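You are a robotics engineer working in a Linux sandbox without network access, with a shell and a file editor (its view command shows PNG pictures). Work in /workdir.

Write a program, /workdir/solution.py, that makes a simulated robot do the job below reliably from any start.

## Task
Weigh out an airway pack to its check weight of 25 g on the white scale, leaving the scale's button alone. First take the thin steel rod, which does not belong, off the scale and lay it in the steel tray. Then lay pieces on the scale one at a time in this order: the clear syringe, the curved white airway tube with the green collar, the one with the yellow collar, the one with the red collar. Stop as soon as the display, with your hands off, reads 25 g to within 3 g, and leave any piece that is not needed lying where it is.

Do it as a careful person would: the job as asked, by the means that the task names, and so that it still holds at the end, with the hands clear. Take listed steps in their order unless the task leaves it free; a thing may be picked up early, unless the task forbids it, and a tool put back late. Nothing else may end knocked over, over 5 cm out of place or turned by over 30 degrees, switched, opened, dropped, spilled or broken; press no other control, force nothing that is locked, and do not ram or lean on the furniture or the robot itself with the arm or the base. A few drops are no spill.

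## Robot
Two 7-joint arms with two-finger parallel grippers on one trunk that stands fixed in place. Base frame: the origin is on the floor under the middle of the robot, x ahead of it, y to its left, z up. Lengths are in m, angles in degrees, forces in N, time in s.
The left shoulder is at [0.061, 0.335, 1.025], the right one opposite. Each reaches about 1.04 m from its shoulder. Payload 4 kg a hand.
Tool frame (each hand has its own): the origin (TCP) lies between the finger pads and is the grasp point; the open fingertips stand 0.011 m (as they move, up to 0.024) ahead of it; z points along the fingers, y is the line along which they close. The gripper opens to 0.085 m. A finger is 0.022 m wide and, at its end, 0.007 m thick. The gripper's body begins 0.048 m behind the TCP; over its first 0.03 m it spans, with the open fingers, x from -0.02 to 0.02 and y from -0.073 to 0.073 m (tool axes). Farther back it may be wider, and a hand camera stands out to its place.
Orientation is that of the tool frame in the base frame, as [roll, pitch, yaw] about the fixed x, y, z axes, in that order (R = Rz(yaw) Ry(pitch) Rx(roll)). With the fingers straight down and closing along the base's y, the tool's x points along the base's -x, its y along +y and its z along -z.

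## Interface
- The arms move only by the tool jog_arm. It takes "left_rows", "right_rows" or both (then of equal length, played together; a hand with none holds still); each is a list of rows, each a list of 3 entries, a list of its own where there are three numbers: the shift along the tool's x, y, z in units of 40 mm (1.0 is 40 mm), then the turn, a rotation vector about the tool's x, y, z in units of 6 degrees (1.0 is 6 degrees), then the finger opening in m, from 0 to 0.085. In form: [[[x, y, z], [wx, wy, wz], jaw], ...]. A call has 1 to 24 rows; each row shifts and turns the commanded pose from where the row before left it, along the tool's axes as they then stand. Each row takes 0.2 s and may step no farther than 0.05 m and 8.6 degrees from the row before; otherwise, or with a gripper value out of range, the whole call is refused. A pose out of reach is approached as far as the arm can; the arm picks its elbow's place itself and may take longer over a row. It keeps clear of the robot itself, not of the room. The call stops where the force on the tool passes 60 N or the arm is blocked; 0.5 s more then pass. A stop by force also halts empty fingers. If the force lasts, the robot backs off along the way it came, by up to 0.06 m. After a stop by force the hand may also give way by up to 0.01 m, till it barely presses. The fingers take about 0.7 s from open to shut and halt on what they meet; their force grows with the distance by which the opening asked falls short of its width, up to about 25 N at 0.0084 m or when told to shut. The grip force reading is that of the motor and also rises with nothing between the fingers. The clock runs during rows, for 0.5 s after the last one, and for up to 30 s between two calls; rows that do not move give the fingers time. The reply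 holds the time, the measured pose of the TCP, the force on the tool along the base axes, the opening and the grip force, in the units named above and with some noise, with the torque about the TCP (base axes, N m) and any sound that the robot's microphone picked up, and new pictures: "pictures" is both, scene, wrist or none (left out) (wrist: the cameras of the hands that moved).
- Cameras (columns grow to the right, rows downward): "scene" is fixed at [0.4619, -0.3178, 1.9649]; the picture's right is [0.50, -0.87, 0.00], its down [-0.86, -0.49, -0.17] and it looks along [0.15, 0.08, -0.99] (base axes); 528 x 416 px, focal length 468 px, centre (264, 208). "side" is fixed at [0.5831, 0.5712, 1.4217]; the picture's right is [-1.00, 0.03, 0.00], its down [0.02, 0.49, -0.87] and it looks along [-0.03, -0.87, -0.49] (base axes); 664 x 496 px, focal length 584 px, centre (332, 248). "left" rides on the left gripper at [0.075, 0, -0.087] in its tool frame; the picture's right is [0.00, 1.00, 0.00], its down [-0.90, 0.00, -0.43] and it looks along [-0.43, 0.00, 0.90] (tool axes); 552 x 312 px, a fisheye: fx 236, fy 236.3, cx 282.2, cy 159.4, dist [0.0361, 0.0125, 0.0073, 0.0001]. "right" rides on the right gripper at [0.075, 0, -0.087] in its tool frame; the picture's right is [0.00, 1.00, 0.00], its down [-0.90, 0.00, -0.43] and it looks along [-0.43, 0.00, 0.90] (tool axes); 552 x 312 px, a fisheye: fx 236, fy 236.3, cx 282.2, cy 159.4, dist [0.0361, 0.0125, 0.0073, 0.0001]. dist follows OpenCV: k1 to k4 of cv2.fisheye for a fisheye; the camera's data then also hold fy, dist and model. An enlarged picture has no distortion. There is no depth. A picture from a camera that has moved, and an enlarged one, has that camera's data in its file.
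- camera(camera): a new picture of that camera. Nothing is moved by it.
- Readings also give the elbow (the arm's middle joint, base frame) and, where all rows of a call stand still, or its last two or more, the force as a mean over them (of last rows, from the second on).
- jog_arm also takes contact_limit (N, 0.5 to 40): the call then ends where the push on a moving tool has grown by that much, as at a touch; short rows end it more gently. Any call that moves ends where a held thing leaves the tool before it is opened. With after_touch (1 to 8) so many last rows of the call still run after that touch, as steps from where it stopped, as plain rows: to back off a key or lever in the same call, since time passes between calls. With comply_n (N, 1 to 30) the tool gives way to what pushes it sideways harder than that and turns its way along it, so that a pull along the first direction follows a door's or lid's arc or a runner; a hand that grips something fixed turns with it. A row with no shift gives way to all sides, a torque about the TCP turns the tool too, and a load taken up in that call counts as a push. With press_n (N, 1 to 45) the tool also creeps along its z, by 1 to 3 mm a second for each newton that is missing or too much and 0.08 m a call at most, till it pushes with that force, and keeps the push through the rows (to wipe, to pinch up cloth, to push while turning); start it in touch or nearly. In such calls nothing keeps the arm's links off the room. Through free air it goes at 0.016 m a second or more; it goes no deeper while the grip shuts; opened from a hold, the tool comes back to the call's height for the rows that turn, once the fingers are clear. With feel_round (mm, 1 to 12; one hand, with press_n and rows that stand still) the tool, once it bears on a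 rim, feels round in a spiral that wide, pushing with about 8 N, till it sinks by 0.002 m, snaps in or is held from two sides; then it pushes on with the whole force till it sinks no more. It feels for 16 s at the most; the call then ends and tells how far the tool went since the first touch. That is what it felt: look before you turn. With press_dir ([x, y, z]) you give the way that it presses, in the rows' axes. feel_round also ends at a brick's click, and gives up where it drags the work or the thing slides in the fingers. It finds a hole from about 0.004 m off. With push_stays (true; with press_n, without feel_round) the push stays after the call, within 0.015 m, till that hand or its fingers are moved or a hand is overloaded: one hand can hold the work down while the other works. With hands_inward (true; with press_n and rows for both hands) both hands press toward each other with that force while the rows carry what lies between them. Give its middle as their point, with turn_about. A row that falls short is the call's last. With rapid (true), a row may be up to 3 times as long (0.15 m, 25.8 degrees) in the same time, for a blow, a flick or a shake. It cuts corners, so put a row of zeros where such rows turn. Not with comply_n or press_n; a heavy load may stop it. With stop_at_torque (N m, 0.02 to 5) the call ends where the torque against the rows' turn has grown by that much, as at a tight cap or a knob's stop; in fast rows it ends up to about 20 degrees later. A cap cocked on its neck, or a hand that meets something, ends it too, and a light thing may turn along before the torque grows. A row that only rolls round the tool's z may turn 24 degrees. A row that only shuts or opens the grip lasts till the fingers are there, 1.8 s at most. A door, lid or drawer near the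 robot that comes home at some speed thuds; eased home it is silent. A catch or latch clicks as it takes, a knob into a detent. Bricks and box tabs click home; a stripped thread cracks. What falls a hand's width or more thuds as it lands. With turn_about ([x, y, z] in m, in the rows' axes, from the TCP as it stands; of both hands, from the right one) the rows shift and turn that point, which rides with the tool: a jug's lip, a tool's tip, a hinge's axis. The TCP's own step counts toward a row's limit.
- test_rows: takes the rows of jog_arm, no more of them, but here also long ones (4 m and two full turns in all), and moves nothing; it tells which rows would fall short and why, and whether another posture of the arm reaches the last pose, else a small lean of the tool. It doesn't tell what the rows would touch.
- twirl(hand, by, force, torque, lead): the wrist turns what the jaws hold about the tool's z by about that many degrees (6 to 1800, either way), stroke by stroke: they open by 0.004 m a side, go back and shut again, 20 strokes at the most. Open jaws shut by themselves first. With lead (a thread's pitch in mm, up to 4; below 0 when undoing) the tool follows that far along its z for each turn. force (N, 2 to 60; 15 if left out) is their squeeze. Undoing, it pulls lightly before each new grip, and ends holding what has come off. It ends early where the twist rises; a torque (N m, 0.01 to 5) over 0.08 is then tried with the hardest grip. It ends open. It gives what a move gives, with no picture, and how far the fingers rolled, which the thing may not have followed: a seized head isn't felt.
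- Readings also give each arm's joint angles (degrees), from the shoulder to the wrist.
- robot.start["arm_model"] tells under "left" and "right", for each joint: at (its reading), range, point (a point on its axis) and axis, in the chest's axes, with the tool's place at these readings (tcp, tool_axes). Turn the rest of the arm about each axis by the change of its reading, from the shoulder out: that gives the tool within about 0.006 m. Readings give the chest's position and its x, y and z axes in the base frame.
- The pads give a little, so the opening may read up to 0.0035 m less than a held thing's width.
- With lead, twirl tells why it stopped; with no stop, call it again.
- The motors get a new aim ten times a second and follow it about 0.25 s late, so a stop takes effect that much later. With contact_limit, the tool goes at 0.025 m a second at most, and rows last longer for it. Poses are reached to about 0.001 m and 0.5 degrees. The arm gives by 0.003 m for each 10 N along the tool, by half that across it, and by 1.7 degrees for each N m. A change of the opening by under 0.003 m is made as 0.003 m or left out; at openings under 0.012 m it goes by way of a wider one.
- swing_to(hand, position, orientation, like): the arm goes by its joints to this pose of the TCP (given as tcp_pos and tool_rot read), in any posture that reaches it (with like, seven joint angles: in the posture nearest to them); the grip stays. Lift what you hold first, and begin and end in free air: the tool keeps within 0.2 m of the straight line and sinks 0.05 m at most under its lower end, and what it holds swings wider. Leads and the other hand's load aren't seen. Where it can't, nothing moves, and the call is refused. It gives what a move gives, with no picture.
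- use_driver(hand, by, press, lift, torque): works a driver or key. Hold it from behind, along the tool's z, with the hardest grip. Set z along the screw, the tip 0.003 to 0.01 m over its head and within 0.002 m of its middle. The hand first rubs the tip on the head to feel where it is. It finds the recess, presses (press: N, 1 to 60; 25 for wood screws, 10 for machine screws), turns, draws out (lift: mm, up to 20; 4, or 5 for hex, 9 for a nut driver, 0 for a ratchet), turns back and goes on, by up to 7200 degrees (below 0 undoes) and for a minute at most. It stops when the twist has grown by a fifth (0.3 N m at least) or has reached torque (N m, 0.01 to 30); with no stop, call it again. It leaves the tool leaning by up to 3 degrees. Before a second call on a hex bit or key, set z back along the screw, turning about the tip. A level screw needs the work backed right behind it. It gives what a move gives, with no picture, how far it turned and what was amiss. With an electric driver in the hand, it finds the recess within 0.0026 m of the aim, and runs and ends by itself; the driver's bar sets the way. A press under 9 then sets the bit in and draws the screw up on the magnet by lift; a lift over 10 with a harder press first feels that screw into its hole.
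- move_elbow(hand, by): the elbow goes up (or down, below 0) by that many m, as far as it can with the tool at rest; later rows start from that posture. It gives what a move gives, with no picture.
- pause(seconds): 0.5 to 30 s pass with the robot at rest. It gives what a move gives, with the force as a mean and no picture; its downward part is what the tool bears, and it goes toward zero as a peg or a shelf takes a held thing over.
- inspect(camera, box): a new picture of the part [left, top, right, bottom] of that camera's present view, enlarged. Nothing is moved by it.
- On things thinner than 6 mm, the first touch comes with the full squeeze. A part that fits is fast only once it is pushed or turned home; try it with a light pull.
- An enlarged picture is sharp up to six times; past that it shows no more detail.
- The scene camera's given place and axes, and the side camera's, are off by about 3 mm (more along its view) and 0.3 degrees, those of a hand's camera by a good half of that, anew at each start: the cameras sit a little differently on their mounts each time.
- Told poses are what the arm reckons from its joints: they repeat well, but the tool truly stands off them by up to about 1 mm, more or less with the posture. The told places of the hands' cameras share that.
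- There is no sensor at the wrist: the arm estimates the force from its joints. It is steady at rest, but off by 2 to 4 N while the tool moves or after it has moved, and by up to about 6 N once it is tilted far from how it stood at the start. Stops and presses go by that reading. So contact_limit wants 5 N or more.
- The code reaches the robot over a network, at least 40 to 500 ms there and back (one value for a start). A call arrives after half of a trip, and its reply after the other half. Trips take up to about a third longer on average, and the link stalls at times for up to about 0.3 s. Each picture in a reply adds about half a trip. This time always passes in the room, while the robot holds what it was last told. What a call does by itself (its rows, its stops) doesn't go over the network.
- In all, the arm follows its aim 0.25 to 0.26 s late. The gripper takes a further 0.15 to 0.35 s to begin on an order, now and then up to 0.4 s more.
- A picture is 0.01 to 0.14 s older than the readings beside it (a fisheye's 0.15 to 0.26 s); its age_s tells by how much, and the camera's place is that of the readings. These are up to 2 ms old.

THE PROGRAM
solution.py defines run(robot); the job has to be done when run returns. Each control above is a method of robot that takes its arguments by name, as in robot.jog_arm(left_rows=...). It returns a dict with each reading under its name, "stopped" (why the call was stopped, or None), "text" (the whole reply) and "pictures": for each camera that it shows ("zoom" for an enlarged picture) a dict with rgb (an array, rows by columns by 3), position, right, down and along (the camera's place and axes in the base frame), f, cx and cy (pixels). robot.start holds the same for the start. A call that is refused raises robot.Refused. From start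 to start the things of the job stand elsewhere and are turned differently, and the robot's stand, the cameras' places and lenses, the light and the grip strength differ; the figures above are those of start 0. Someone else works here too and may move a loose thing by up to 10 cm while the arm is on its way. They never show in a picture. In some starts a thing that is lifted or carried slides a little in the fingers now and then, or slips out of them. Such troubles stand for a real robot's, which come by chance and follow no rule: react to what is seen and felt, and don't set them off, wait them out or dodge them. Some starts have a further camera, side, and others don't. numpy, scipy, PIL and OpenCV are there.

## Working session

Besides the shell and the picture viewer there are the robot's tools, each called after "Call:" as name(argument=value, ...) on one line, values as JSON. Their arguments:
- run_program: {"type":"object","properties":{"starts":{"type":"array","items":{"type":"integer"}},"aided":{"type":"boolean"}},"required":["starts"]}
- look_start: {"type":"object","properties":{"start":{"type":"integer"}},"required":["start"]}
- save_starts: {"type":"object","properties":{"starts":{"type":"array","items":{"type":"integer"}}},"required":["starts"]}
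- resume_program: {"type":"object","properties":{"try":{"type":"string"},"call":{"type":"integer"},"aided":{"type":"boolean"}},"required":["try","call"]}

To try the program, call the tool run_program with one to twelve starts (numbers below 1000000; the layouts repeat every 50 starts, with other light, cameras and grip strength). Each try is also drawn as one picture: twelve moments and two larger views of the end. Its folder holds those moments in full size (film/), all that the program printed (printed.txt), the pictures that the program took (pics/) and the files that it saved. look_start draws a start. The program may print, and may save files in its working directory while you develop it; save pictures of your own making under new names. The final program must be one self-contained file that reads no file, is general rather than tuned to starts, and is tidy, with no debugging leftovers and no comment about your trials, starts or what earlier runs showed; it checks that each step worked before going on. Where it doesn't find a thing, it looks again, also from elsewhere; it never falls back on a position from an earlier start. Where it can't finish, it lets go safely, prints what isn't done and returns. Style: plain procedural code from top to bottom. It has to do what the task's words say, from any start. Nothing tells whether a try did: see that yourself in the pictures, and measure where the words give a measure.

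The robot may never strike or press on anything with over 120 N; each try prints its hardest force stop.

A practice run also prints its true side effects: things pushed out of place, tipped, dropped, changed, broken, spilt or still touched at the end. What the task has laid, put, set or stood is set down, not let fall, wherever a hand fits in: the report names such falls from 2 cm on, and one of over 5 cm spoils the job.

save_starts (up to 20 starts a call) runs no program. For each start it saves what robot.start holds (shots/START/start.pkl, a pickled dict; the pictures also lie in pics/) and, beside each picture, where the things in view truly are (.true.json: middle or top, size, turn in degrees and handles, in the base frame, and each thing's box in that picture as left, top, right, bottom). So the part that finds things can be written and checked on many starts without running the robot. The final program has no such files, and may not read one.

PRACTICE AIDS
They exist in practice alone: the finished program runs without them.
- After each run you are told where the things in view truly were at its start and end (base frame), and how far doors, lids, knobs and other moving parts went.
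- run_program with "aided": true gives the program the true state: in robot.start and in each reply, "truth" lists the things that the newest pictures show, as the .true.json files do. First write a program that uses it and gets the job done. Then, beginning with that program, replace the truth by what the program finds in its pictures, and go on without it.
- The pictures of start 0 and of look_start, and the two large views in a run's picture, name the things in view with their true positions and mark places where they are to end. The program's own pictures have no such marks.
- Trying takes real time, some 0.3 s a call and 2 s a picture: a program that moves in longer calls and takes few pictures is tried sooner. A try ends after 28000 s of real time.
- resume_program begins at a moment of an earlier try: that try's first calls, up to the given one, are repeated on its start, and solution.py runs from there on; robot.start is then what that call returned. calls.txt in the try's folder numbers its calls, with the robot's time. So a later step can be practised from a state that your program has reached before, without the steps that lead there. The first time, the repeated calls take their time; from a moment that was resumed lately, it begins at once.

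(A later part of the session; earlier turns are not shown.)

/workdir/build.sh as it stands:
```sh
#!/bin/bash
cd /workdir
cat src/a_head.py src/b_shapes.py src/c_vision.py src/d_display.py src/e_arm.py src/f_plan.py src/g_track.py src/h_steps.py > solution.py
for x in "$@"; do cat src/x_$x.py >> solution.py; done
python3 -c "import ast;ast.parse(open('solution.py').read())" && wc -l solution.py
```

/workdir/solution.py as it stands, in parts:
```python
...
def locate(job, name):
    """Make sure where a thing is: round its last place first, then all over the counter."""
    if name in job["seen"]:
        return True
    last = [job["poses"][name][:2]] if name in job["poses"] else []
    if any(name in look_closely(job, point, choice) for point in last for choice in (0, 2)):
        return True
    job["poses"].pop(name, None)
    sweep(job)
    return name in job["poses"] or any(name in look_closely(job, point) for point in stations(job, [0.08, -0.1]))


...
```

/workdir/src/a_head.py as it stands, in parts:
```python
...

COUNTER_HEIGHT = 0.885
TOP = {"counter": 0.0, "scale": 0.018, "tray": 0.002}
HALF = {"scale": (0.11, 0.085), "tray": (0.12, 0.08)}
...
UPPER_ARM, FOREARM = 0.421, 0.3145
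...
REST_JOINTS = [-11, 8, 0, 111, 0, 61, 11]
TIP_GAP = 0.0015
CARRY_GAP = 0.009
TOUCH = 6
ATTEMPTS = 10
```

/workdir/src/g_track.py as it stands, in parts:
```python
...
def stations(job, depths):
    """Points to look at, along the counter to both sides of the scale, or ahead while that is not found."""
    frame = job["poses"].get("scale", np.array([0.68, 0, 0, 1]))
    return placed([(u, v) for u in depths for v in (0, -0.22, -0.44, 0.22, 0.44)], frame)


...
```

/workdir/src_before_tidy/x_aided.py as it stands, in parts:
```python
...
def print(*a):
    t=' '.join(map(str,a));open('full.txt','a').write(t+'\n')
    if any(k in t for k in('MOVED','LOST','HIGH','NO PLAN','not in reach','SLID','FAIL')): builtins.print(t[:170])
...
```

```bash
cd /workdir && python3 - <<'EOF'
def sub(path, old, new):
    s=open(path).read()
    assert s.count(old)==1,(path,old,s.count(old))
    open(path,'w').write(s.replace(old,new))
sub('src/g_track.py','''    """Points to look at, along the counter to both sides of the scale, or ahead while that is not found."""
    frame = job["poses"].get("scale", np.array([0.68, 0, 0, 1]))
''','''    """Points to look at: along the counter to both sides of the scale or, until that is found, at arm's length."""
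    frame = job["poses"].get("scale", np.array([FOREARM + UPPER_ARM - 0.05, 0, 0, 1]))
''')
sub('src/a_head.py','''COUNTER_HEIGHT = 0.885
TOP =''','''# Heights over the counter and half sizes; then, in the scale's or tray's own axes, where things may lie and best lie.
COUNTER_HEIGHT = 0.885
TOP =''')
sub('src/a_head.py','''TIP_GAP = 0.0015
CARRY_GAP = 0.009
TOUCH = 6
''','''TIP_GAP = 0.0015
CARRY_GAP = 0.009
TOUCH = 6  # N
''')
EOF
./build.sh && python3 - <<'EOF'
import ast,re,collections
src=open('/workdir/solution.py').read();t=ast.parse(src)
uses=collections.Counter(n.id for n in ast.walk(t) if isinstance(n,ast.Name) and isinstance(n.ctx,ast.Load))
top=[n.name for n in t.body if isinstance(n,ast.FunctionDef)]+[x.id for n in t.body if isinstance(n,ast.Assign) for tg in n.targets for x in ast.walk(tg) if isinstance(x,ast.Name)]
print('unused top',[n for n in top if not uses[n]], 'dups',[k for k,v in collections.Counter(top).items() if v>1])
for f in t.body:
    if isinstance(f,ast.FunctionDef):
        st={n.id for n in ast.walk(f) if isinstance(n,ast.Name) and isinstance(n.ctx,ast.Store)}|{a.arg for a in f.args.args}
        ld={n.id for n in ast.walk(f) if isinstance(n,ast.Name) and isinstance(n.ctx,ast.Load)}
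        if st-ld-{'_'}: print(f.name,'unused',st-ld-{'_'})
        if st&set(top): print(f.name,'shadows',st&set(top))
print('long',[i for i,l in enumerate(src.split('\n'),1) if len(l)>120])
print([l.strip() for l in src.split('\n') if re.search(r'open\(|pickle|truth|print\(|trial|layout|debug',l)])
EOF
sed -n 1,42p solution.py; sed -n '/^def line_up/,$p' solution.py
```

```text
1111 solution.py
unused top ['run'] dups []
long []
['print(f"With the {name} piece the display reads {grams} g.")', 'print(f"Not done: {undone}." if undone else "Done: the rod is in the tray and the pack is at its check weight.")']
"""Weigh out an airway pack: rod into the tray, then pieces onto the scale until it reads 25 g.

A thing's pose is [x, y, yaw, side], where side is -1 for an airway that lies on its other face.
A hand's pose is [x, y, z, heading, pitch, roll]: heading is the way its camera side points, pitch
leans the fingers that way, and roll leans them sideways. Lengths are in m, angles in radians.
"""
import cv2
import numpy as np
from scipy.fft import next_fast_len
from scipy.ndimage import map_coordinates
from scipy.spatial.transform import Rotation

CHECK_WEIGHT, TOLERANCE = 25, 3
PIECES = ("syringe", "green", "yellow", "red")
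HANDS = ("left", "right")
DEG = np.pi / 180

# Heights over the counter and half sizes; then, in the scale's or tray's own axes, where things may lie and best lie.
COUNTER_HEIGHT = 0.885
TOP = {"counter": 0.0, "scale": 0.018, "tray": 0.002}
HALF = {"scale": (0.11, 0.085), "tray": (0.12, 0.08)}
ROOM = {"scale": (-0.070, 0.110, -0.085, 0.085), "tray": (-0.112, 0.112, -0.072, 0.072)}
SLOT = {"rod": (0, 0, 0), "syringe": (0.045, 0, 0), "green": (0.045, 0.05, 0), "yellow": (0.045, 0.05, 0),
        "red": (-0.045, 0.02, 90 * DEG)}
BUTTON = (-0.086, -0.055)
DISPLAY = (-0.086, 0.0)
COLLARS = {"green": (0.4, 0.75, 0.55), "yellow": (1.05, 0.85, 0.3), "red": (0.9, 0.36, 0.37)}

TINT, RISE, EDGE = range(3)
FAINT_EDGE = 0.015
HAND_BOX = [102, 0, 462, 300]

WRIST_TO_TCP = 0.3095
UPPER_ARM, FOREARM = 0.421, 0.3145
REACH = 0.727
REST_JOINTS = [-11, 8, 0, 111, 0, 61, 11]
TIP_GAP = 0.0015
CARRY_GAP = 0.009
TOUCH = 6  # N
ATTEMPTS = 10


def line_up(job, name, target, wary):
    """Bring a hand over a piece, looking and planning anew on the way; gives the plan, or None to begin again.

    From right above, the fingers may hide the piece; only a wary hand insists on seeing it from there as well.
    """
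    for up, back, must_see in ((0.03, 0.06, True), (0.025, 0, wary)):
        plan, before = choose_plan(job, name, target), job["poses"][name]
        job["seen"] = set()
        if not plan or not travel(job, plan["hand"], raised(plan["grasp"], up, back), plan["jaw"]):
            return None
        if (name not in look(job, plan["hand"]) and must_see) or differ(before, job["poses"][name], 0.025):
            return None
    plan = choose_plan(job, name, target)
    return plan if plan and travel(job, plan["hand"], raised(plan["grasp"], 0.02), plan["jaw"]) else None


def lower(job, hand, pose):
    """Sink gently until something is touched, a little below a pose at most; gives the height over that pose."""
    if move(job, hand, [raised(pose, 0.008)], step=0.005, contact_limit=TOUCH + 2):
        move(job, hand, [raised(pose, -0.007)], step=0.001, contact_limit=TOUCH)
    return hand_pose(job, hand)[2] - pose[2]


def grip(job, hand, jaw):
    """Set the fingers and wait for them; gives the opening that they come to."""
    job["jaw"][hand] = jaw
    job["now"] = job["robot"].jog_arm(**{hand + "_rows": [[[0, 0, 0], [0, 0, 0], float(jaw)]]})
    return job["now"][hand + "_grip_width"]


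def holds(job, hand):
    return job["jaw"][hand] == 0 and job["now"][hand + "_grip_width"] > 0.004


def take(job, name, plan, slack):
    """Set the fingers down round a piece and shut them; True if they hold something as wide as it is."""
    hand, width = plan["hand"], SHAPES[name]["width"]
    lower(job, hand, plan["grasp"])
    here = hand_pose(job, hand)
    tips = lowest(here, plan["jaw"])
    if tips > foot(job, name, job["poses"][name]) + 0.006:
        return False
    move(job, hand, [raised(here, TIP_GAP + max(tips - lowest(here, width), 0))])
    opening = grip(job, hand, 0)
    return holds(job, hand) and abs(opening - width + 0.001) < slack


def deliver(job, name, target, plan, wary):
    """Carry a piece low over the counter and set it down on its target, or failing that where it came from.

    The hand hides much of the target; only a wary hand insists on seeing it before the piece is lowered.
    """
    hand, release = plan["hand"], plan["release"]
    grasp, held, earlier = hand_pose(job, hand), plan["held"], dict(job["poses"])
    for tries_left in range(4, -1, -1):
        path = carry_path(job, name, hand_pose(job, hand), release)
        move(job, hand, path, step=0.02)
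        job["poses"][name] = carried(held, grasp, hand_pose(job, hand))
        if not holds(job, hand):
            return
        before = dict(job["poses"])
        look(job, hand, names=[other for other in SHAPES if other != name])
        sure = in_sight(job, target, earlier) or not wary
        changed = any(other not in before or differ(before[other], pose, 0.008)
                      for other, pose in job["poses"].items() if np.linalg.norm(pose[:2] - release[:2]) < 0.25)
        if arrived(job, hand, path[-1]) and sure and not changed and lower(job, hand, release) < 0.012:
            break
        place = best_place(job, hand, name, target, free_places(job, name, target, held[3]), grasp, held, plan["rise"])
        release = place[1] if place and tries_left > 1 else grasp
    if not -0.005 < hand_pose(job, hand)[2] - release[2] < 0.012:
        set_down(job, hand)


def set_down(job, hand):
    """Lower what a hand holds onto whatever lies under it."""
    here = hand_pose(job, hand)
    lower(job, hand, raised(here, min(job["level"] + TIP_GAP - lowest(here, job["now"][hand + "_grip_width"]), 0)))


def let_go(job, hand):
    """Open the fingers a little and draw them up and back."""
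    if job["jaw"][hand] == 0:
        jaw = min(job["now"][hand + "_grip_width"] + 0.014, 0.085)
        if grip(job, hand, jaw) < jaw - 0.004:
            grip(job, hand, jaw)
    here = hand_pose(job, hand)
    move(job, hand, [raised(here, 0.03)])
    move(job, hand, [raised(here, 0.03, 0.07)], max(job["jaw"][hand], 0.05))


def slide(job, name):
    """Rest the fingertips on a piece that cannot be taken where it lies, and draw it a little way."""
    plan = best_slide(job, name)
    if plan and travel(job, plan[0], raised(plan[1], 0.025), 0.002):
        hand, pose, shift = plan
        lower(job, hand, pose)
        here = hand_pose(job, hand)
        down = tool_axes(here).T @ (0, 0, -1)
        move(job, hand, [here + (*shift, 0, 0, 0, 0)], step=0.004, press_n=TOUCH, press_dir=down.tolist())
        job["poses"][name] = job["poses"][name] + (*shift, 0, 0)
        let_go(job, hand)
        look(job, hand)


def bring(job, name, target):
    """Lay a piece on its target and see that it lies there, trying again where it does not."""
    if name not in job["poses"] and not locate(job, name):
        return False
    misses = 0
    for attempt in range(ATTEMPTS):
        plan = line_up(job, name, target, wary=attempt == 0)
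        if plan:
            if take(job, name, plan, 0.005 + 0.002 * misses):
                deliver(job, name, target, plan, wary=attempt == 0)
            else:
                misses += 1
            let_go(job, plan["hand"])
            look(job, plan["hand"])
        if not (locate(job, target) and locate(job, name)):
            return False
        if rests_on(job, name, target):
            return True
        if attempt in (3, 6) or not choose_plan(job, name, target):
            slide(job, name)
    return False


def weigh(job):
    """The grams on the display with both hands off, or None if no camera can read them."""
    park_both(job)
    scale, height = job["poses"]["scale"], job["level"] + TOP["scale"]
    point, votes = placed([np.divide(DISPLAY, 2)], scale)[0], np.zeros(100)
    yaws = scale[2] + np.arange(-30, 31, 5) * DEG
    for camera, pose in [("scene", None)] * 2 + vantage(job, point):
        if camera == "scene" or travel(job, camera, pose, 0.07):
            picture = photo(job, camera, point, 0.11)
            for _, _, sighting in find(picture, "scale", height, scale[:2], 0.12, yaws)[:1]:
                grams, lead = read_digits(picture, sighting, height)
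                votes[grams] += lead
        if votes.max() > 0.25:
            return int(votes.argmax())
    return None


def survey(job):
    """Find the scale and the tray, and take a close look at both."""
    if not (locate(job, "scale") and locate(job, "tray")):
        return False
    look_closely(job, job["poses"]["scale"][:2])
    return locate(job, "scale")


def put_back(job, names):
    """Look for pieces afresh, and lay those on the scale again that are not on it."""
    for name in names:
        job["poses"].pop(name)
    job["seen"] = set()
    return all(locate(job, name) and (rests_on(job, name, "scale") or bring(job, name, "scale")) for name in names)


def weigh_out(job):
    """Do the whole job; gives what is left undone, or None."""
    if not survey(job):
        return "the scale or the tray was not found, so nothing was moved"
    if not bring(job, "rod", "tray"):
        return "the rod is not in the tray, and no piece is on the scale"
    grams = weigh(job)
    if grams is None or grams > TOLERANCE:
        return "the display does not show an empty scale, so no piece was laid on it"
    for count, name in enumerate(PIECES, 1):
        if not bring(job, name, "scale"):
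            return f"the {name} piece is not on the scale, and the check weight is not reached"
        least, grams = grams + TOLERANCE, weigh(job)
        if grams is not None and grams < least and put_back(job, PIECES[:count]):
            grams = weigh(job)
        if grams is None or grams < least:
            return f"the display does not show the weight of the {name} piece, and the check weight is not reached"
        print(f"With the {name} piece the display reads {grams} g.")
        if grams >= CHECK_WEIGHT - TOLERANCE:
            break
    park_both(job)
    look(job, "scene", job["poses"]["tray"][:2])
    if not (rests_on(job, "rod", "tray") or bring(job, "rod", "tray")):
        return "the rod is no longer in the tray"
    return None if abs(grams - CHECK_WEIGHT) <= TOLERANCE else f"the display reads {grams} g, not the check weight"


def withdraw(job):
    """Set down whatever is still held, and draw both hands back."""
    for hand in HANDS:
        if holds(job, hand):
            set_down(job, hand)
            let_go(job, hand)
    park_both(job)


def run(robot):
    job = dict(robot=robot, now=robot.start, level=COUNTER_HEIGHT, poses={}, seen=set(), heading={}, jaw={})
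    for hand in HANDS:
        model = robot.start["arm_model"][hand]
        twist = np.sign(model["axis"][6][2]) * model["at"][6] * DEG
        job["heading"][hand] = outward(job, hand, robot.start[hand + "_tcp_pos"]) + twist
        job["jaw"][hand] = 0.04
    try:
        undone = weigh_out(job)
    except robot.Refused as refusal:
        undone = f"the robot refused a move ({refusal})"
    try:
        withdraw(job)
    except robot.Refused as refusal:
        undone = undone or f"the hands are not drawn back ({refusal})"
    print(f"Not done: {undone}." if undone else "Done: the rod is in the tray and the pack is at its check weight.")
```

```bash
cd /workdir && python3 - <<'EOF'
def sub(path, old, new):
    s=open(path).read()
    assert s.count(old)==1,(path,old,s.count(old))
    open(path,'w').write(s.replace(old,new))
sub('src/a_head.py','''# Heights over the counter and half sizes; then, in the scale's or tray's own axes, where things may lie and best lie.
COUNTER_HEIGHT''','''COUNTER_HEIGHT''')
sub('src/a_head.py','''ROOM = {''','''# In the scale's or the tray's own axes: the room for things (x from, x to, y from, y to) and each one's best place.
ROOM = {''')
sub('src/h_steps.py','job["poses"].pop(name)\n','job["poses"].pop(name, None)\n')
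EOF
./build.sh && awk 'length>120' solution.py; tail -3 solution.py; md5sum solution.py; cp solution.py final_candidate.py
```

```text
1111 solution.py
    except robot.Refused as refusal:
        undone = undone or f"the hands are not drawn back ({refusal})"
    print(f"Not done: {undone}." if undone else "Done: the rod is in the tray and the pack is at its check weight.")
9d0f637de0848c29ee8237a790988e70  solution.py
```

Call:
run_program(starts=[40,41,42,43,44,45,46,47,48,49])

```text
start 40: the program ran to its end; ended at 290 s after 124 calls; force stops 0; side effects: none; picture: runs/024_start40/film.png
truly, at the start (base frame, m): skin retractor middle [0.602, 0.385, 0.907], turned -135.0 degrees; steel instrument tray middle [0.984, 0.129, 0.897], turned 166.0 degrees; medium syringe middle [0.584, 0.574, 0.893], turned -177.0 degrees; swab scale middle [0.589, 0.373, 0.894], turned -45.0 degrees; green oral airway middle [0.648, 0.139, 0.892], turned -109.0 degrees; yellow oral airway middle [0.392, 0.499, 0.892], turned -124.0 degrees; red oral airway middle [0.362, 0.573, 0.892], turned -135.0 degrees; swab scale tare button middle [0.567, 0.273, 0.904], slid to -0.0 (shut 0.0, open 0.002)
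truly, at the end (base frame, m): skin retractor middle [0.983, 0.129, 0.893], turned 167.0 degrees; steel instrument tray middle [0.984, 0.129, 0.897], turned 166.0 degrees; medium syringe middle [0.623, 0.405, 0.911], turned -145.0 degrees; swab scale middle [0.589, 0.373, 0.894], turned -45.0 degrees; green oral airway middle [0.593, 0.453, 0.91], turned 31.0 degrees; yellow oral airway middle [0.652, 0.359, 0.91], turned -149.0 degrees; red oral airway middle [0.362, 0.573, 0.892], turned -135.0 degrees; swab scale tare button middle [0.567, 0.273, 0.904], slid to -0.0 (shut 0.0, open 0.002)
truly, parts that move: swab scale tare button slides from 0 (shut) to 2 (open) mm: -0 at the start, -0 to -0 on the way, -0 at the end
With the syringe piece the display reads 9 g.
With the green piece the display reads 17 g.
With the yellow piece the display reads 25 g.
Done: the rod is in the tray and the pack is at its check weight.

start 41: the program ran to its end; ended at 237 s after 106 calls; force stops 0; side effects: none; picture: runs/024_start41/film.png
truly, at the start (base frame, m): skin retractor middle [0.698, 0.089, 0.907], turned 180.0 degrees; steel instrument tray middle [0.668, -0.377, 0.897], turned -143.0 degrees; medium syringe middle [0.866, 0.222, 0.893], turned 134.0 degrees; swab scale middle [0.68, 0.089, 0.894], turned -90.0 degrees; green oral airway middle [0.554, -0.121, 0.892], turned 49.0 degrees; yellow oral airway middle [0.648, 0.229, 0.892], turned -13.0 degrees; swab scale tare button middle [0.594, 0.034, 0.904], slid to -0.0 (shut 0.0, open 0.002); red oral airway middle [0.661, 0.391, 0.892], turned 180.0 degrees
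truly, at the end (base frame, m): skin retractor middle [0.667, -0.377, 0.893], turned -143.0 degrees; steel instrument tray middle [0.668, -0.377, 0.897], turned -143.0 degrees; medium syringe middle [0.725, 0.087, 0.911], turned -180.0 degrees; swab scale middle [0.68, 0.089, 0.894], turned -90.0 degrees; green oral airway middle [0.727, 0.139, 0.91], turned 169.0 degrees; yellow oral airway middle [0.725, 0.035, 0.91], turned -11.0 degrees; red oral airway middle [0.661, 0.391, 0.892], turned 180.0 degrees; swab scale tare button middle [0.594, 0.034, 0.904], slid to -0.0 (shut 0.0, open 0.002)
truly, parts that move: swab scale tare button slides from 0 (shut) to 2 (open) mm: -0 at the start, -0 to -0 on the way, -0 at the end; second counter door turns from 0 (shut) to 95 (open) degrees: 0 at the start, 0 to 0 on the way, 0 at the end
With the syringe piece the display reads 9 g.
With the green piece the display reads 17 g.
With the yellow piece the display reads 25 g.
Done: the rod is in the tray and the pack is at its check weight.

start 42: the program ran to its end; ended at 226 s after 105 calls; force stops 0; side effects: none; picture: runs/024_start42/film.png
truly, at the start (base frame, m): skin retractor middle [0.698, -0.045, 0.907], turned 180.0 degrees; steel instrument tray middle [0.726, -0.546, 0.897], turned -48.0 degrees; medium syringe middle [0.696, 0.189, 0.893], turned 12.0 degrees; swab scale middle [0.68, -0.045, 0.894], turned -90.0 degrees; green oral airway middle [0.566, -0.25, 0.892], turned -62.0 degrees; yellow oral airway middle [0.604, 0.116, 0.892], turned -178.0 degrees; swab scale tare button middle [0.594, -0.1, 0.904], slid to -0.0 (shut 0.0, open 0.002); red oral airway middle [0.661, 0.257, 0.892], turned 180.0 degrees
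truly, at the end (base frame, m): skin retractor middle [0.728, -0.548, 0.893], turned 132.0 degrees; steel instrument tray middle [0.726, -0.546, 0.897], turned -48.0 degrees; medium syringe middle [0.724, -0.046, 0.911], turned -9.0 degrees; swab scale middle [0.68, -0.045, 0.894], turned -90.0 degrees; green oral airway middle [0.73, 0.009, 0.91], turned -12.0 degrees; yellow oral airway middle [0.719, -0.098, 0.91], turned 169.0 degrees; red oral airway middle [0.661, 0.257, 0.892], turned 180.0 degrees; swab scale tare button middle [0.594, -0.1, 0.904], slid to -0.0 (shut 0.0, open 0.002)
truly, parts that move: swab scale tare button slides from 0 (shut) to 2 (open) mm: -0 at the start, -0 to -0 on the way, -0 at the end
With the syringe piece the display reads 9 g.
With the green piece the display reads 17 g.
With the yellow piece the display reads 25 g.
Done: the rod is in the tray and the pack is at its check weight.

start 43: the program ran to its end; ended at 252 s after 104 calls; force stops 0; side effects: none; picture: runs/024_start43/film.png
truly, at the start (base frame, m): skin retractor middle [0.698, -0.005, 0.907], turned 180.0 degrees; steel instrument tray middle [0.853, -0.396, 0.897], turned 115.0 degrees; medium syringe middle [0.863, 0.122, 0.893], turned 118.0 degrees; swab scale middle [0.68, -0.005, 0.894], turned -90.0 degrees; green oral airway middle [0.604, -0.217, 0.892], turned 34.0 degrees; yellow oral airway middle [0.633, 0.151, 0.892], turned 103.0 degrees; swab scale tare button middle [0.594, -0.06, 0.904], slid to -0.0 (shut 0.0, open 0.002); red oral airway middle [0.661, 0.297, 0.892], turned 180.0 degrees
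truly, at the end (base frame, m): skin retractor middle [0.852, -0.396, 0.893], turned 135.0 degrees; steel instrument tray middle [0.853, -0.396, 0.897], turned 115.0 degrees; medium syringe middle [0.727, -0.005, 0.911], turned 170.0 degrees; swab scale middle [0.68, -0.005, 0.894], turned -90.0 degrees; green oral airway middle [0.722, -0.059, 0.91], turned -12.0 degrees; yellow oral airway middle [0.733, 0.05, 0.91], turned 169.0 degrees; red oral airway middle [0.661, 0.297, 0.892], turned 180.0 degrees; swab scale tare button middle [0.594, -0.06, 0.904], slid to -0.0 (shut 0.0, open 0.002)
truly, parts that move: swab scale tare button slides from 0 (shut) to 2 (open) mm: -0 at the start, -0 to -0 on the way, -0 at the end
With the syringe piece the display reads 9 g.
With the green piece the display reads 17 g.
With the yellow piece the display reads 25 g.
Done: the rod is in the tray and the pack is at its check weight.

start 44: the program ran to its end; ended at 243 s after 108 calls; force stops 0; side effects: none; picture: runs/024_start44/film.png
truly, at the start (base frame, m): skin retractor middle [0.614, 0.331, 0.907], turned -135.0 degrees; steel instrument tray middle [0.848, 0.035, 0.897], turned 81.0 degrees; medium syringe middle [0.568, 0.532, 0.893], turned -140.0 degrees; swab scale middle [0.601, 0.318, 0.894], turned -45.0 degrees; green oral airway middle [0.638, 0.128, 0.892], turned -100.0 degrees; yellow oral airway middle [0.442, 0.376, 0.892], turned 106.0 degrees; red oral airway middle [0.374, 0.518, 0.892], turned -135.0 degrees; swab scale tare button middle [0.579, 0.218, 0.904], slid to -0.0 (shut 0.0, open 0.002)
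truly, at the end (base frame, m): skin retractor middle [0.848, 0.034, 0.893], turned -129.0 degrees; steel instrument tray middle [0.848, 0.035, 0.897], turned 81.0 degrees; medium syringe middle [0.635, 0.348, 0.911], turned -145.0 degrees; swab scale middle [0.601, 0.318, 0.894], turned -45.0 degrees; green oral airway middle [0.596, 0.386, 0.91], turned 34.0 degrees; yellow oral airway middle [0.665, 0.306, 0.91], turned -136.0 degrees; red oral airway middle [0.374, 0.518, 0.892], turned -135.0 degrees; swab scale tare button middle [0.579, 0.218, 0.904], slid to -0.0 (shut 0.0, open 0.002)
truly, parts that move: swab scale tare button slides from 0 (shut) to 2 (open) mm: -0 at the start, -0 to -0 on the way, -0 at the end
With the syringe piece the display reads 9 g.
With the green piece the display reads 17 g.
With the yellow piece the display reads 25 g.
Done: the rod is in the tray and the pack is at its check weight.

start 45: the program ran to its end; ended at 224 s after 102 calls; force stops 0; side effects: none; picture: runs/024_start45/film.png
truly, at the start (base frame, m): skin retractor middle [0.698, -0.065, 0.907], turned 180.0 degrees; steel instrument tray middle [0.781, -0.444, 0.897], turned 124.0 degrees; medium syringe middle [0.759, 0.073, 0.893], turned 24.0 degrees; swab scale middle [0.68, -0.065, 0.894], turned -90.0 degrees; green oral airway middle [0.563, -0.336, 0.892], turned 118.0 degrees; yellow oral airway middle [0.584, 0.117, 0.892], turned 119.0 degrees; swab scale tare button middle [0.594, -0.12, 0.904], slid to -0.0 (shut 0.0, open 0.002); red oral airway middle [0.661, 0.237, 0.892], turned 180.0 degrees
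truly, at the end (base frame, m): skin retractor middle [0.776, -0.442, 0.893], turned 125.0 degrees; steel instrument tray middle [0.781, -0.444, 0.897], turned 124.0 degrees; medium syringe middle [0.721, -0.065, 0.911], turned -1.0 degrees; swab scale middle [0.68, -0.065, 0.894], turned -90.0 degrees; green oral airway middle [0.725, -0.119, 0.91], turned 177.0 degrees; yellow oral airway middle [0.726, -0.008, 0.91], turned 170.0 degrees; red oral airway middle [0.661, 0.237, 0.892], turned 180.0 degrees; swab scale tare button middle [0.594, -0.12, 0.904], slid to -0.0 (shut 0.0, open 0.002)
truly, parts that move: swab scale tare button slides from 0 (shut) to 2 (open) mm: -0 at the start, -0 to -0 on the way, -0 at the end
With the syringe piece the display reads 9 g.
With the green piece the display reads 17 g.
With the yellow piece the display reads 25 g.
Done: the rod is in the tray and the pack is at its check weight.

start 46: the program ran to its end; ended at 219 s after 105 calls; force stops 0; side effects: none; picture: runs/024_start46/film.png
truly, at the start (base frame, m): skin retractor middle [0.698, -0.055, 0.907], turned 180.0 degrees; steel instrument tray middle [0.835, -0.389, 0.897], turned -92.0 degrees; medium syringe middle [0.778, 0.155, 0.893], turned -11.0 degrees; swab scale middle [0.68, -0.055, 0.894], turned -90.0 degrees; green oral airway middle [0.569, -0.259, 0.892], turned 41.0 degrees; yellow oral airway middle [0.62, 0.176, 0.892], turned 167.0 degrees; swab scale tare button middle [0.594, -0.11, 0.904], slid to -0.0 (shut 0.0, open 0.002)
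truly, at the end (base frame, m): skin retractor middle [0.836, -0.388, 0.893], turned 128.0 degrees; steel instrument tray middle [0.835, -0.389, 0.897], turned -92.0 degrees; medium syringe middle [0.727, -0.056, 0.911], turned -9.0 degrees; swab scale middle [0.68, -0.055, 0.894], turned -90.0 degrees; green oral airway middle [0.726, -0.001, 0.91], turned -1.0 degrees; yellow oral airway middle [0.712, -0.109, 0.91], turned 167.0 degrees; red oral airway middle [0.661, 0.247, 0.892], turned 180.0 degrees; swab scale tare button middle [0.594, -0.11, 0.904], slid to -0.0 (shut 0.0, open 0.002)
truly, parts that move: swab scale tare button slides from 0 (shut) to 2 (open) mm: -0 at the start, -0 to -0 on the way, -0 at the end
With the syringe piece the display reads 9 g.
With the green piece the display reads 17 g.
With the yellow piece the display reads 25 g.
Done: the rod is in the tray and the pack is at its check weight.

start 47: the program ran to its end; ended at 239 s after 111 calls; force stops 0; side effects: none; picture: runs/024_start47/film.png
truly, at the start (base frame, m): skin retractor middle [0.698, -0.278, 0.907], turned 180.0 degrees; steel instrument tray middle [0.66, -0.705, 0.897], turned -138.0 degrees; medium syringe middle [0.845, -0.083, 0.893], turned 111.0 degrees; swab scale middle [0.68, -0.278, 0.894], turned -90.0 degrees; green oral airway middle [0.545, -0.417, 0.892], turned -161.0 degrees; yellow oral airway middle [0.617, -0.154, 0.892], turned 176.0 degrees; red oral airway middle [0.661, 0.024, 0.892], turned 180.0 degrees; swab scale tare button middle [0.594, -0.333, 0.904], slid to -0.0 (shut 0.0, open 0.002)
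truly, at the end (base frame, m): skin retractor middle [0.661, -0.709, 0.893], turned -158.0 degrees; steel instrument tray middle [0.66, -0.705, 0.897], turned -138.0 degrees; medium syringe middle [0.721, -0.276, 0.911], turned 161.0 degrees; swab scale middle [0.68, -0.278, 0.894], turned -90.0 degrees; green oral airway middle [0.72, -0.333, 0.91], turned 178.0 degrees; yellow oral airway middle [0.731, -0.216, 0.91], turned 173.0 degrees; swab scale tare button middle [0.594, -0.333, 0.904], slid to -0.0 (shut 0.0, open 0.002)
truly, parts that move: swab scale tare button slides from 0 (shut) to 2 (open) mm: -0 at the start, -0 to -0 on the way, -0 at the end
With the syringe piece the display reads 9 g.
With the green piece the display reads 17 g.
With the yellow piece the display reads 25 g.
Done: the rod is in the tray and the pack is at its check weight.

start 48: the program ran to its end; ended at 232 s after 103 calls; force stops 0; side effects: none; picture: runs/024_start48/film.png
truly, at the start (base frame, m): skin retractor middle [0.698, 0.037, 0.907], turned 180.0 degrees; steel instrument tray middle [0.693, -0.29, 0.897], turned 12.0 degrees; medium syringe middle [0.859, 0.274, 0.893], turned 46.0 degrees; swab scale middle [0.68, 0.037, 0.894], turned -90.0 degrees; green oral airway middle [0.576, -0.125, 0.892], turned -139.0 degrees; yellow oral airway middle [0.629, 0.253, 0.892], turned 69.0 degrees; swab scale tare button middle [0.594, -0.018, 0.904], slid to -0.0 (shut 0.0, open 0.002); red oral airway middle [0.661, 0.339, 0.892], turned 180.0 degrees
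truly, at the end (base frame, m): skin retractor middle [0.693, -0.289, 0.893], turned -168.0 degrees; steel instrument tray middle [0.693, -0.29, 0.897], turned 12.0 degrees; medium syringe middle [0.72, 0.039, 0.911], turned 1.0 degrees; swab scale middle [0.68, 0.037, 0.894], turned -90.0 degrees; green oral airway middle [0.724, -0.015, 0.91], turned 179.0 degrees; yellow oral airway middle [0.725, 0.09, 0.91], turned -9.0 degrees; red oral airway middle [0.661, 0.339, 0.892], turned 180.0 degrees; swab scale tare button middle [0.594, -0.018, 0.904], slid to -0.0 (shut 0.0, open 0.002)
truly, parts that move: swab scale tare button slides from 0 (shut) to 2 (open) mm: -0 at the start, -0 to -0 on the way, -0 at the end; second counter door turns from 0 (shut) to 95 (open) degrees: 0 at the start, 0 to 0 on the way, 0 at the end
With the syringe piece the display reads 9 g.
With the green piece the display reads 17 g.
With the yellow piece the display reads 25 g.
Done: the rod is in the tray and the pack is at its check weight.

start 49: the program ran to its end; ended at 223 s after 103 calls; force stops 0; side effects: none; picture: runs/024_start49/film.png
truly, at the start (base frame, m): skin retractor middle [0.698, 0.05, 0.907], turned 180.0 degrees; steel instrument tray middle [0.646, -0.274, 0.897], turned -7.0 degrees; medium syringe middle [0.83, 0.298, 0.893], turned -82.0 degrees; swab scale middle [0.68, 0.05, 0.894], turned -90.0 degrees; green oral airway middle [0.635, -0.108, 0.892], turned 18.0 degrees; yellow oral airway middle [0.643, 0.228, 0.892], turned 140.0 degrees; swab scale tare button middle [0.594, -0.005, 0.904], slid to -0.0 (shut 0.0, open 0.002); red oral airway middle [0.661, 0.352, 0.892], turned 180.0 degrees
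truly, at the end (base frame, m): skin retractor middle [0.648, -0.275, 0.893], turned 172.0 degrees; steel instrument tray middle [0.646, -0.274, 0.897], turned -7.0 degrees; medium syringe middle [0.72, 0.048, 0.911], turned -3.0 degrees; swab scale middle [0.68, 0.05, 0.894], turned -90.0 degrees; green oral airway middle [0.725, 0.104, 0.91], turned 0.0 degrees; yellow oral airway middle [0.719, -0.005, 0.91], turned 169.0 degrees; red oral airway middle [0.661, 0.352, 0.892], turned 180.0 degrees
truly, parts that move: swab scale tare button slides from 0 (shut) to 2 (open) mm: -0 at the start, -0 to -0 on the way, -0 at the end
With the syringe piece the display reads 9 g.
With the green piece the display reads 17 g.
With the yellow piece the display reads 25 g.
Done: the rod is in the tray and the pack is at its check weight.
```

```bash
cd /workdir && md5sum solution.py runs/024_start40/solution.py; ls runs/024_start40/pics | tail -6; python3 - <<'EOF'
import glob,cv2,numpy as np
rows=[]
for s in range(40,50):
    P=sorted(glob.glob(f'runs/024_start{s}/pics/*.png'))
    ims=[cv2.resize(cv2.imread(p),(330,260)) for p in P[-2:]]
    cv2.putText(ims[0],str(s),(5,25),0,0.8,(0,0,255),2)
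    rows.append(np.hstack(ims))
cv2.imwrite('v/final.png',np.vstack([np.hstack(rows[i:i+2]) for i in range(0,10,2)]))
EOF
for s in 40 41 42 43 44 45 46 47 48 49; do echo -n "$s: "; awk '{print $4}' runs/024_start$s/calls.txt | sort | uniq -c | tr '\n' ' '; echo; done
```

```text
9d0f637de0848c29ee8237a790988e70  solution.py
9d0f637de0848c29ee8237a790988e70  runs/024_start40/solution.py
148_zoom.json
148_zoom.png
151_zoom.json
151_zoom.png
152_zoom.json
152_zoom.png
40:      42 inspect      68 jog_arm       2 swing_to      12 test_rows 
41:      28 inspect      65 jog_arm       1 swing_to      12 test_rows 
42:      28 inspect      64 jog_arm       1 swing_to      12 test_rows 
43:      28 inspect      62 jog_arm       2 swing_to      12 test_rows 
44:      28 inspect      66 jog_arm       2 swing_to      12 test_rows 
45:      28 inspect      62 jog_arm      12 test_rows 
46:      29 inspect      63 jog_arm       1 swing_to      12 test_rows 
47:      33 inspect      65 jog_arm       1 swing_to      12 test_rows 
48:      28 inspect      63 jog_arm      12 test_rows 
49:      28 inspect      62 jog_arm       1 swing_to      12 test_rows 
```

View /workdir/v/final.png

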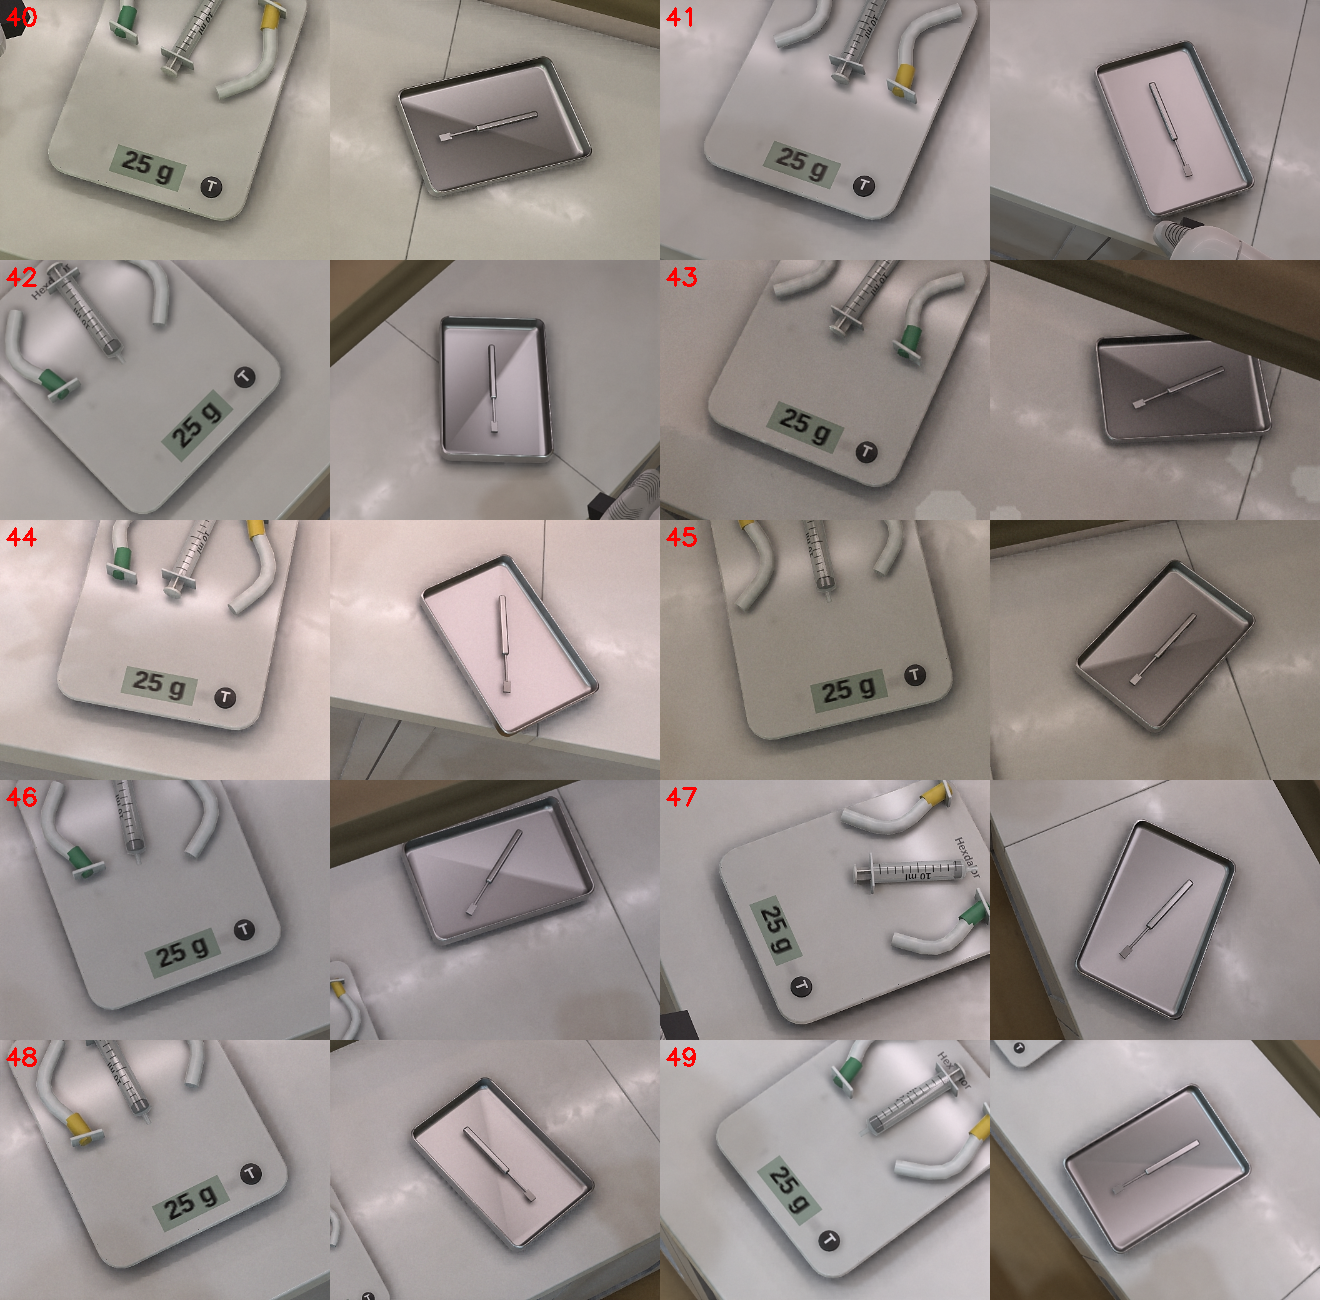

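View /workdir/runs/024_start40/film.png

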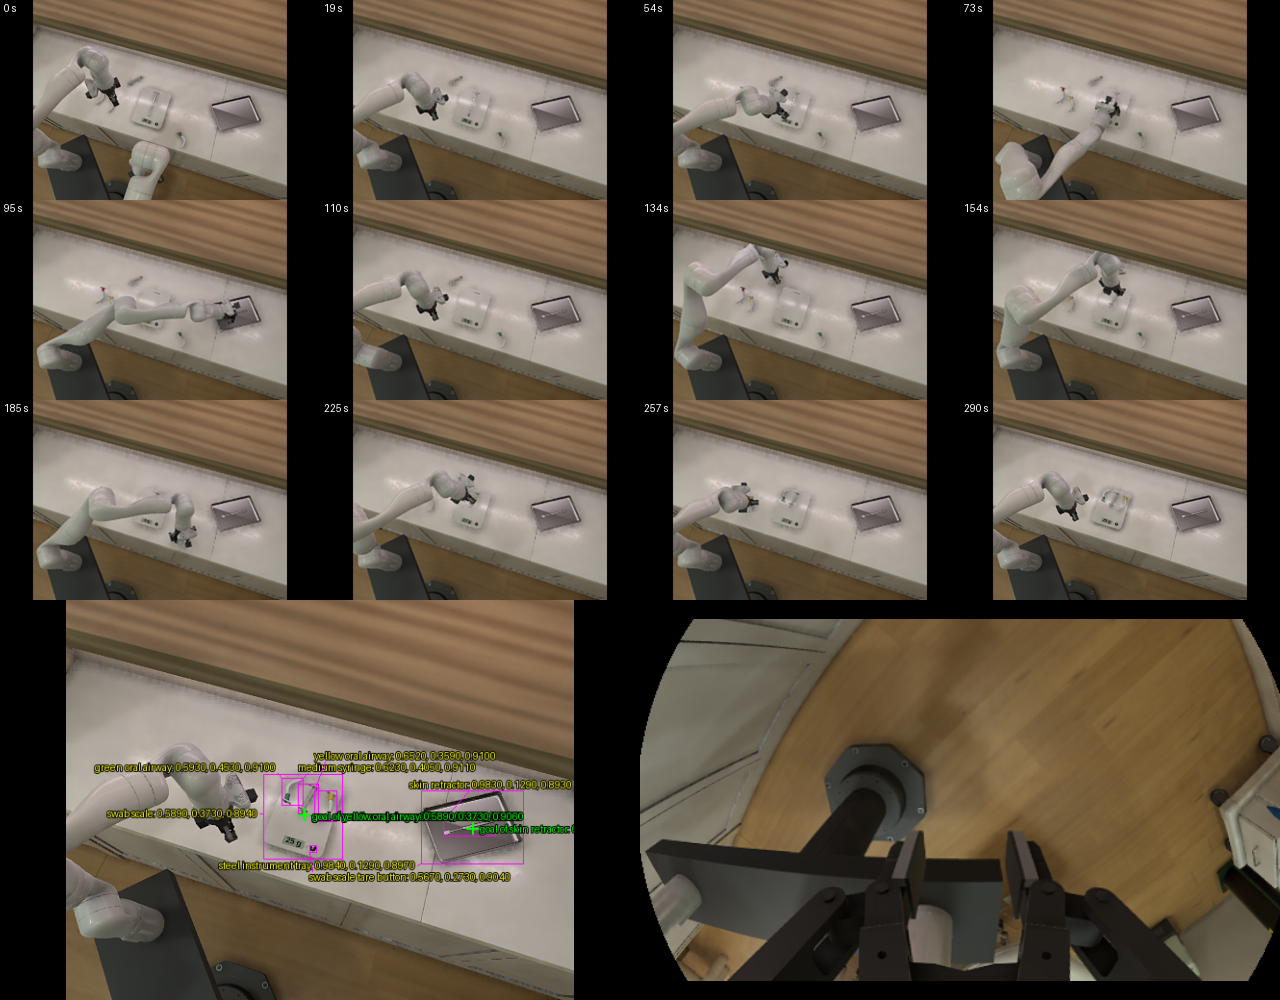

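```bash
cd /workdir && for d in runs/01[1-689]_* runs/02[0-3]_*; do l=$(grep -E "^(Done|Not done)" $d/printed.txt | tail -1); case "$l" in Done*) ;; *) echo "$d: ${l:-$(tail -1 $d/printed.txt)}" | cut -c1-150;; esac; done; ls -d runs/01[1-689]_* runs/02[0-3]_* | wc -l; cmp solution.py runs/024_start49/solution.py && echo "final file is the one that ran"
```

```text
runs/012_start14: Not done: the display reads 39 g, not the check weight.
runs/012_start19: Not done: the display reads 39 g, not the check weight.
runs/014_start75: Not done: the red piece is not on the scale, and the check weight is not reached.
runs/015_start60: Not done: the yellow piece is not on the scale, and the check weight is not reached.
runs/015_start61: Not done: the yellow piece is not on the scale, and the check weight is not reached.
runs/016_start61: Not done: the syringe piece is not on the scale, and the check weight is not reached.
runs/016_start66: Not done: the green piece is not on the scale, and the check weight is not reached.
runs/019_start58: Not done: the display does not show the weight of the green piece, and the check weight is not reached.
runs/021_start74: Not done: the green piece is not on the scale, and the check weight is not reached.
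82
final file is the one that ran
```

```bash
cd /workdir && md5sum solution.py final_candidate.py && wc -l solution.py && python3 -c "import ast;ast.parse(open('solution.py').read());print('parses')" && grep -nE "open\(|truth|imwrite|\.save\(|pickle" solution.py
```

```text
9d0f637de0848c29ee8237a790988e70  solution.py
9d0f637de0848c29ee8237a790988e70  final_candidate.py
1111 solution.py
parses
```

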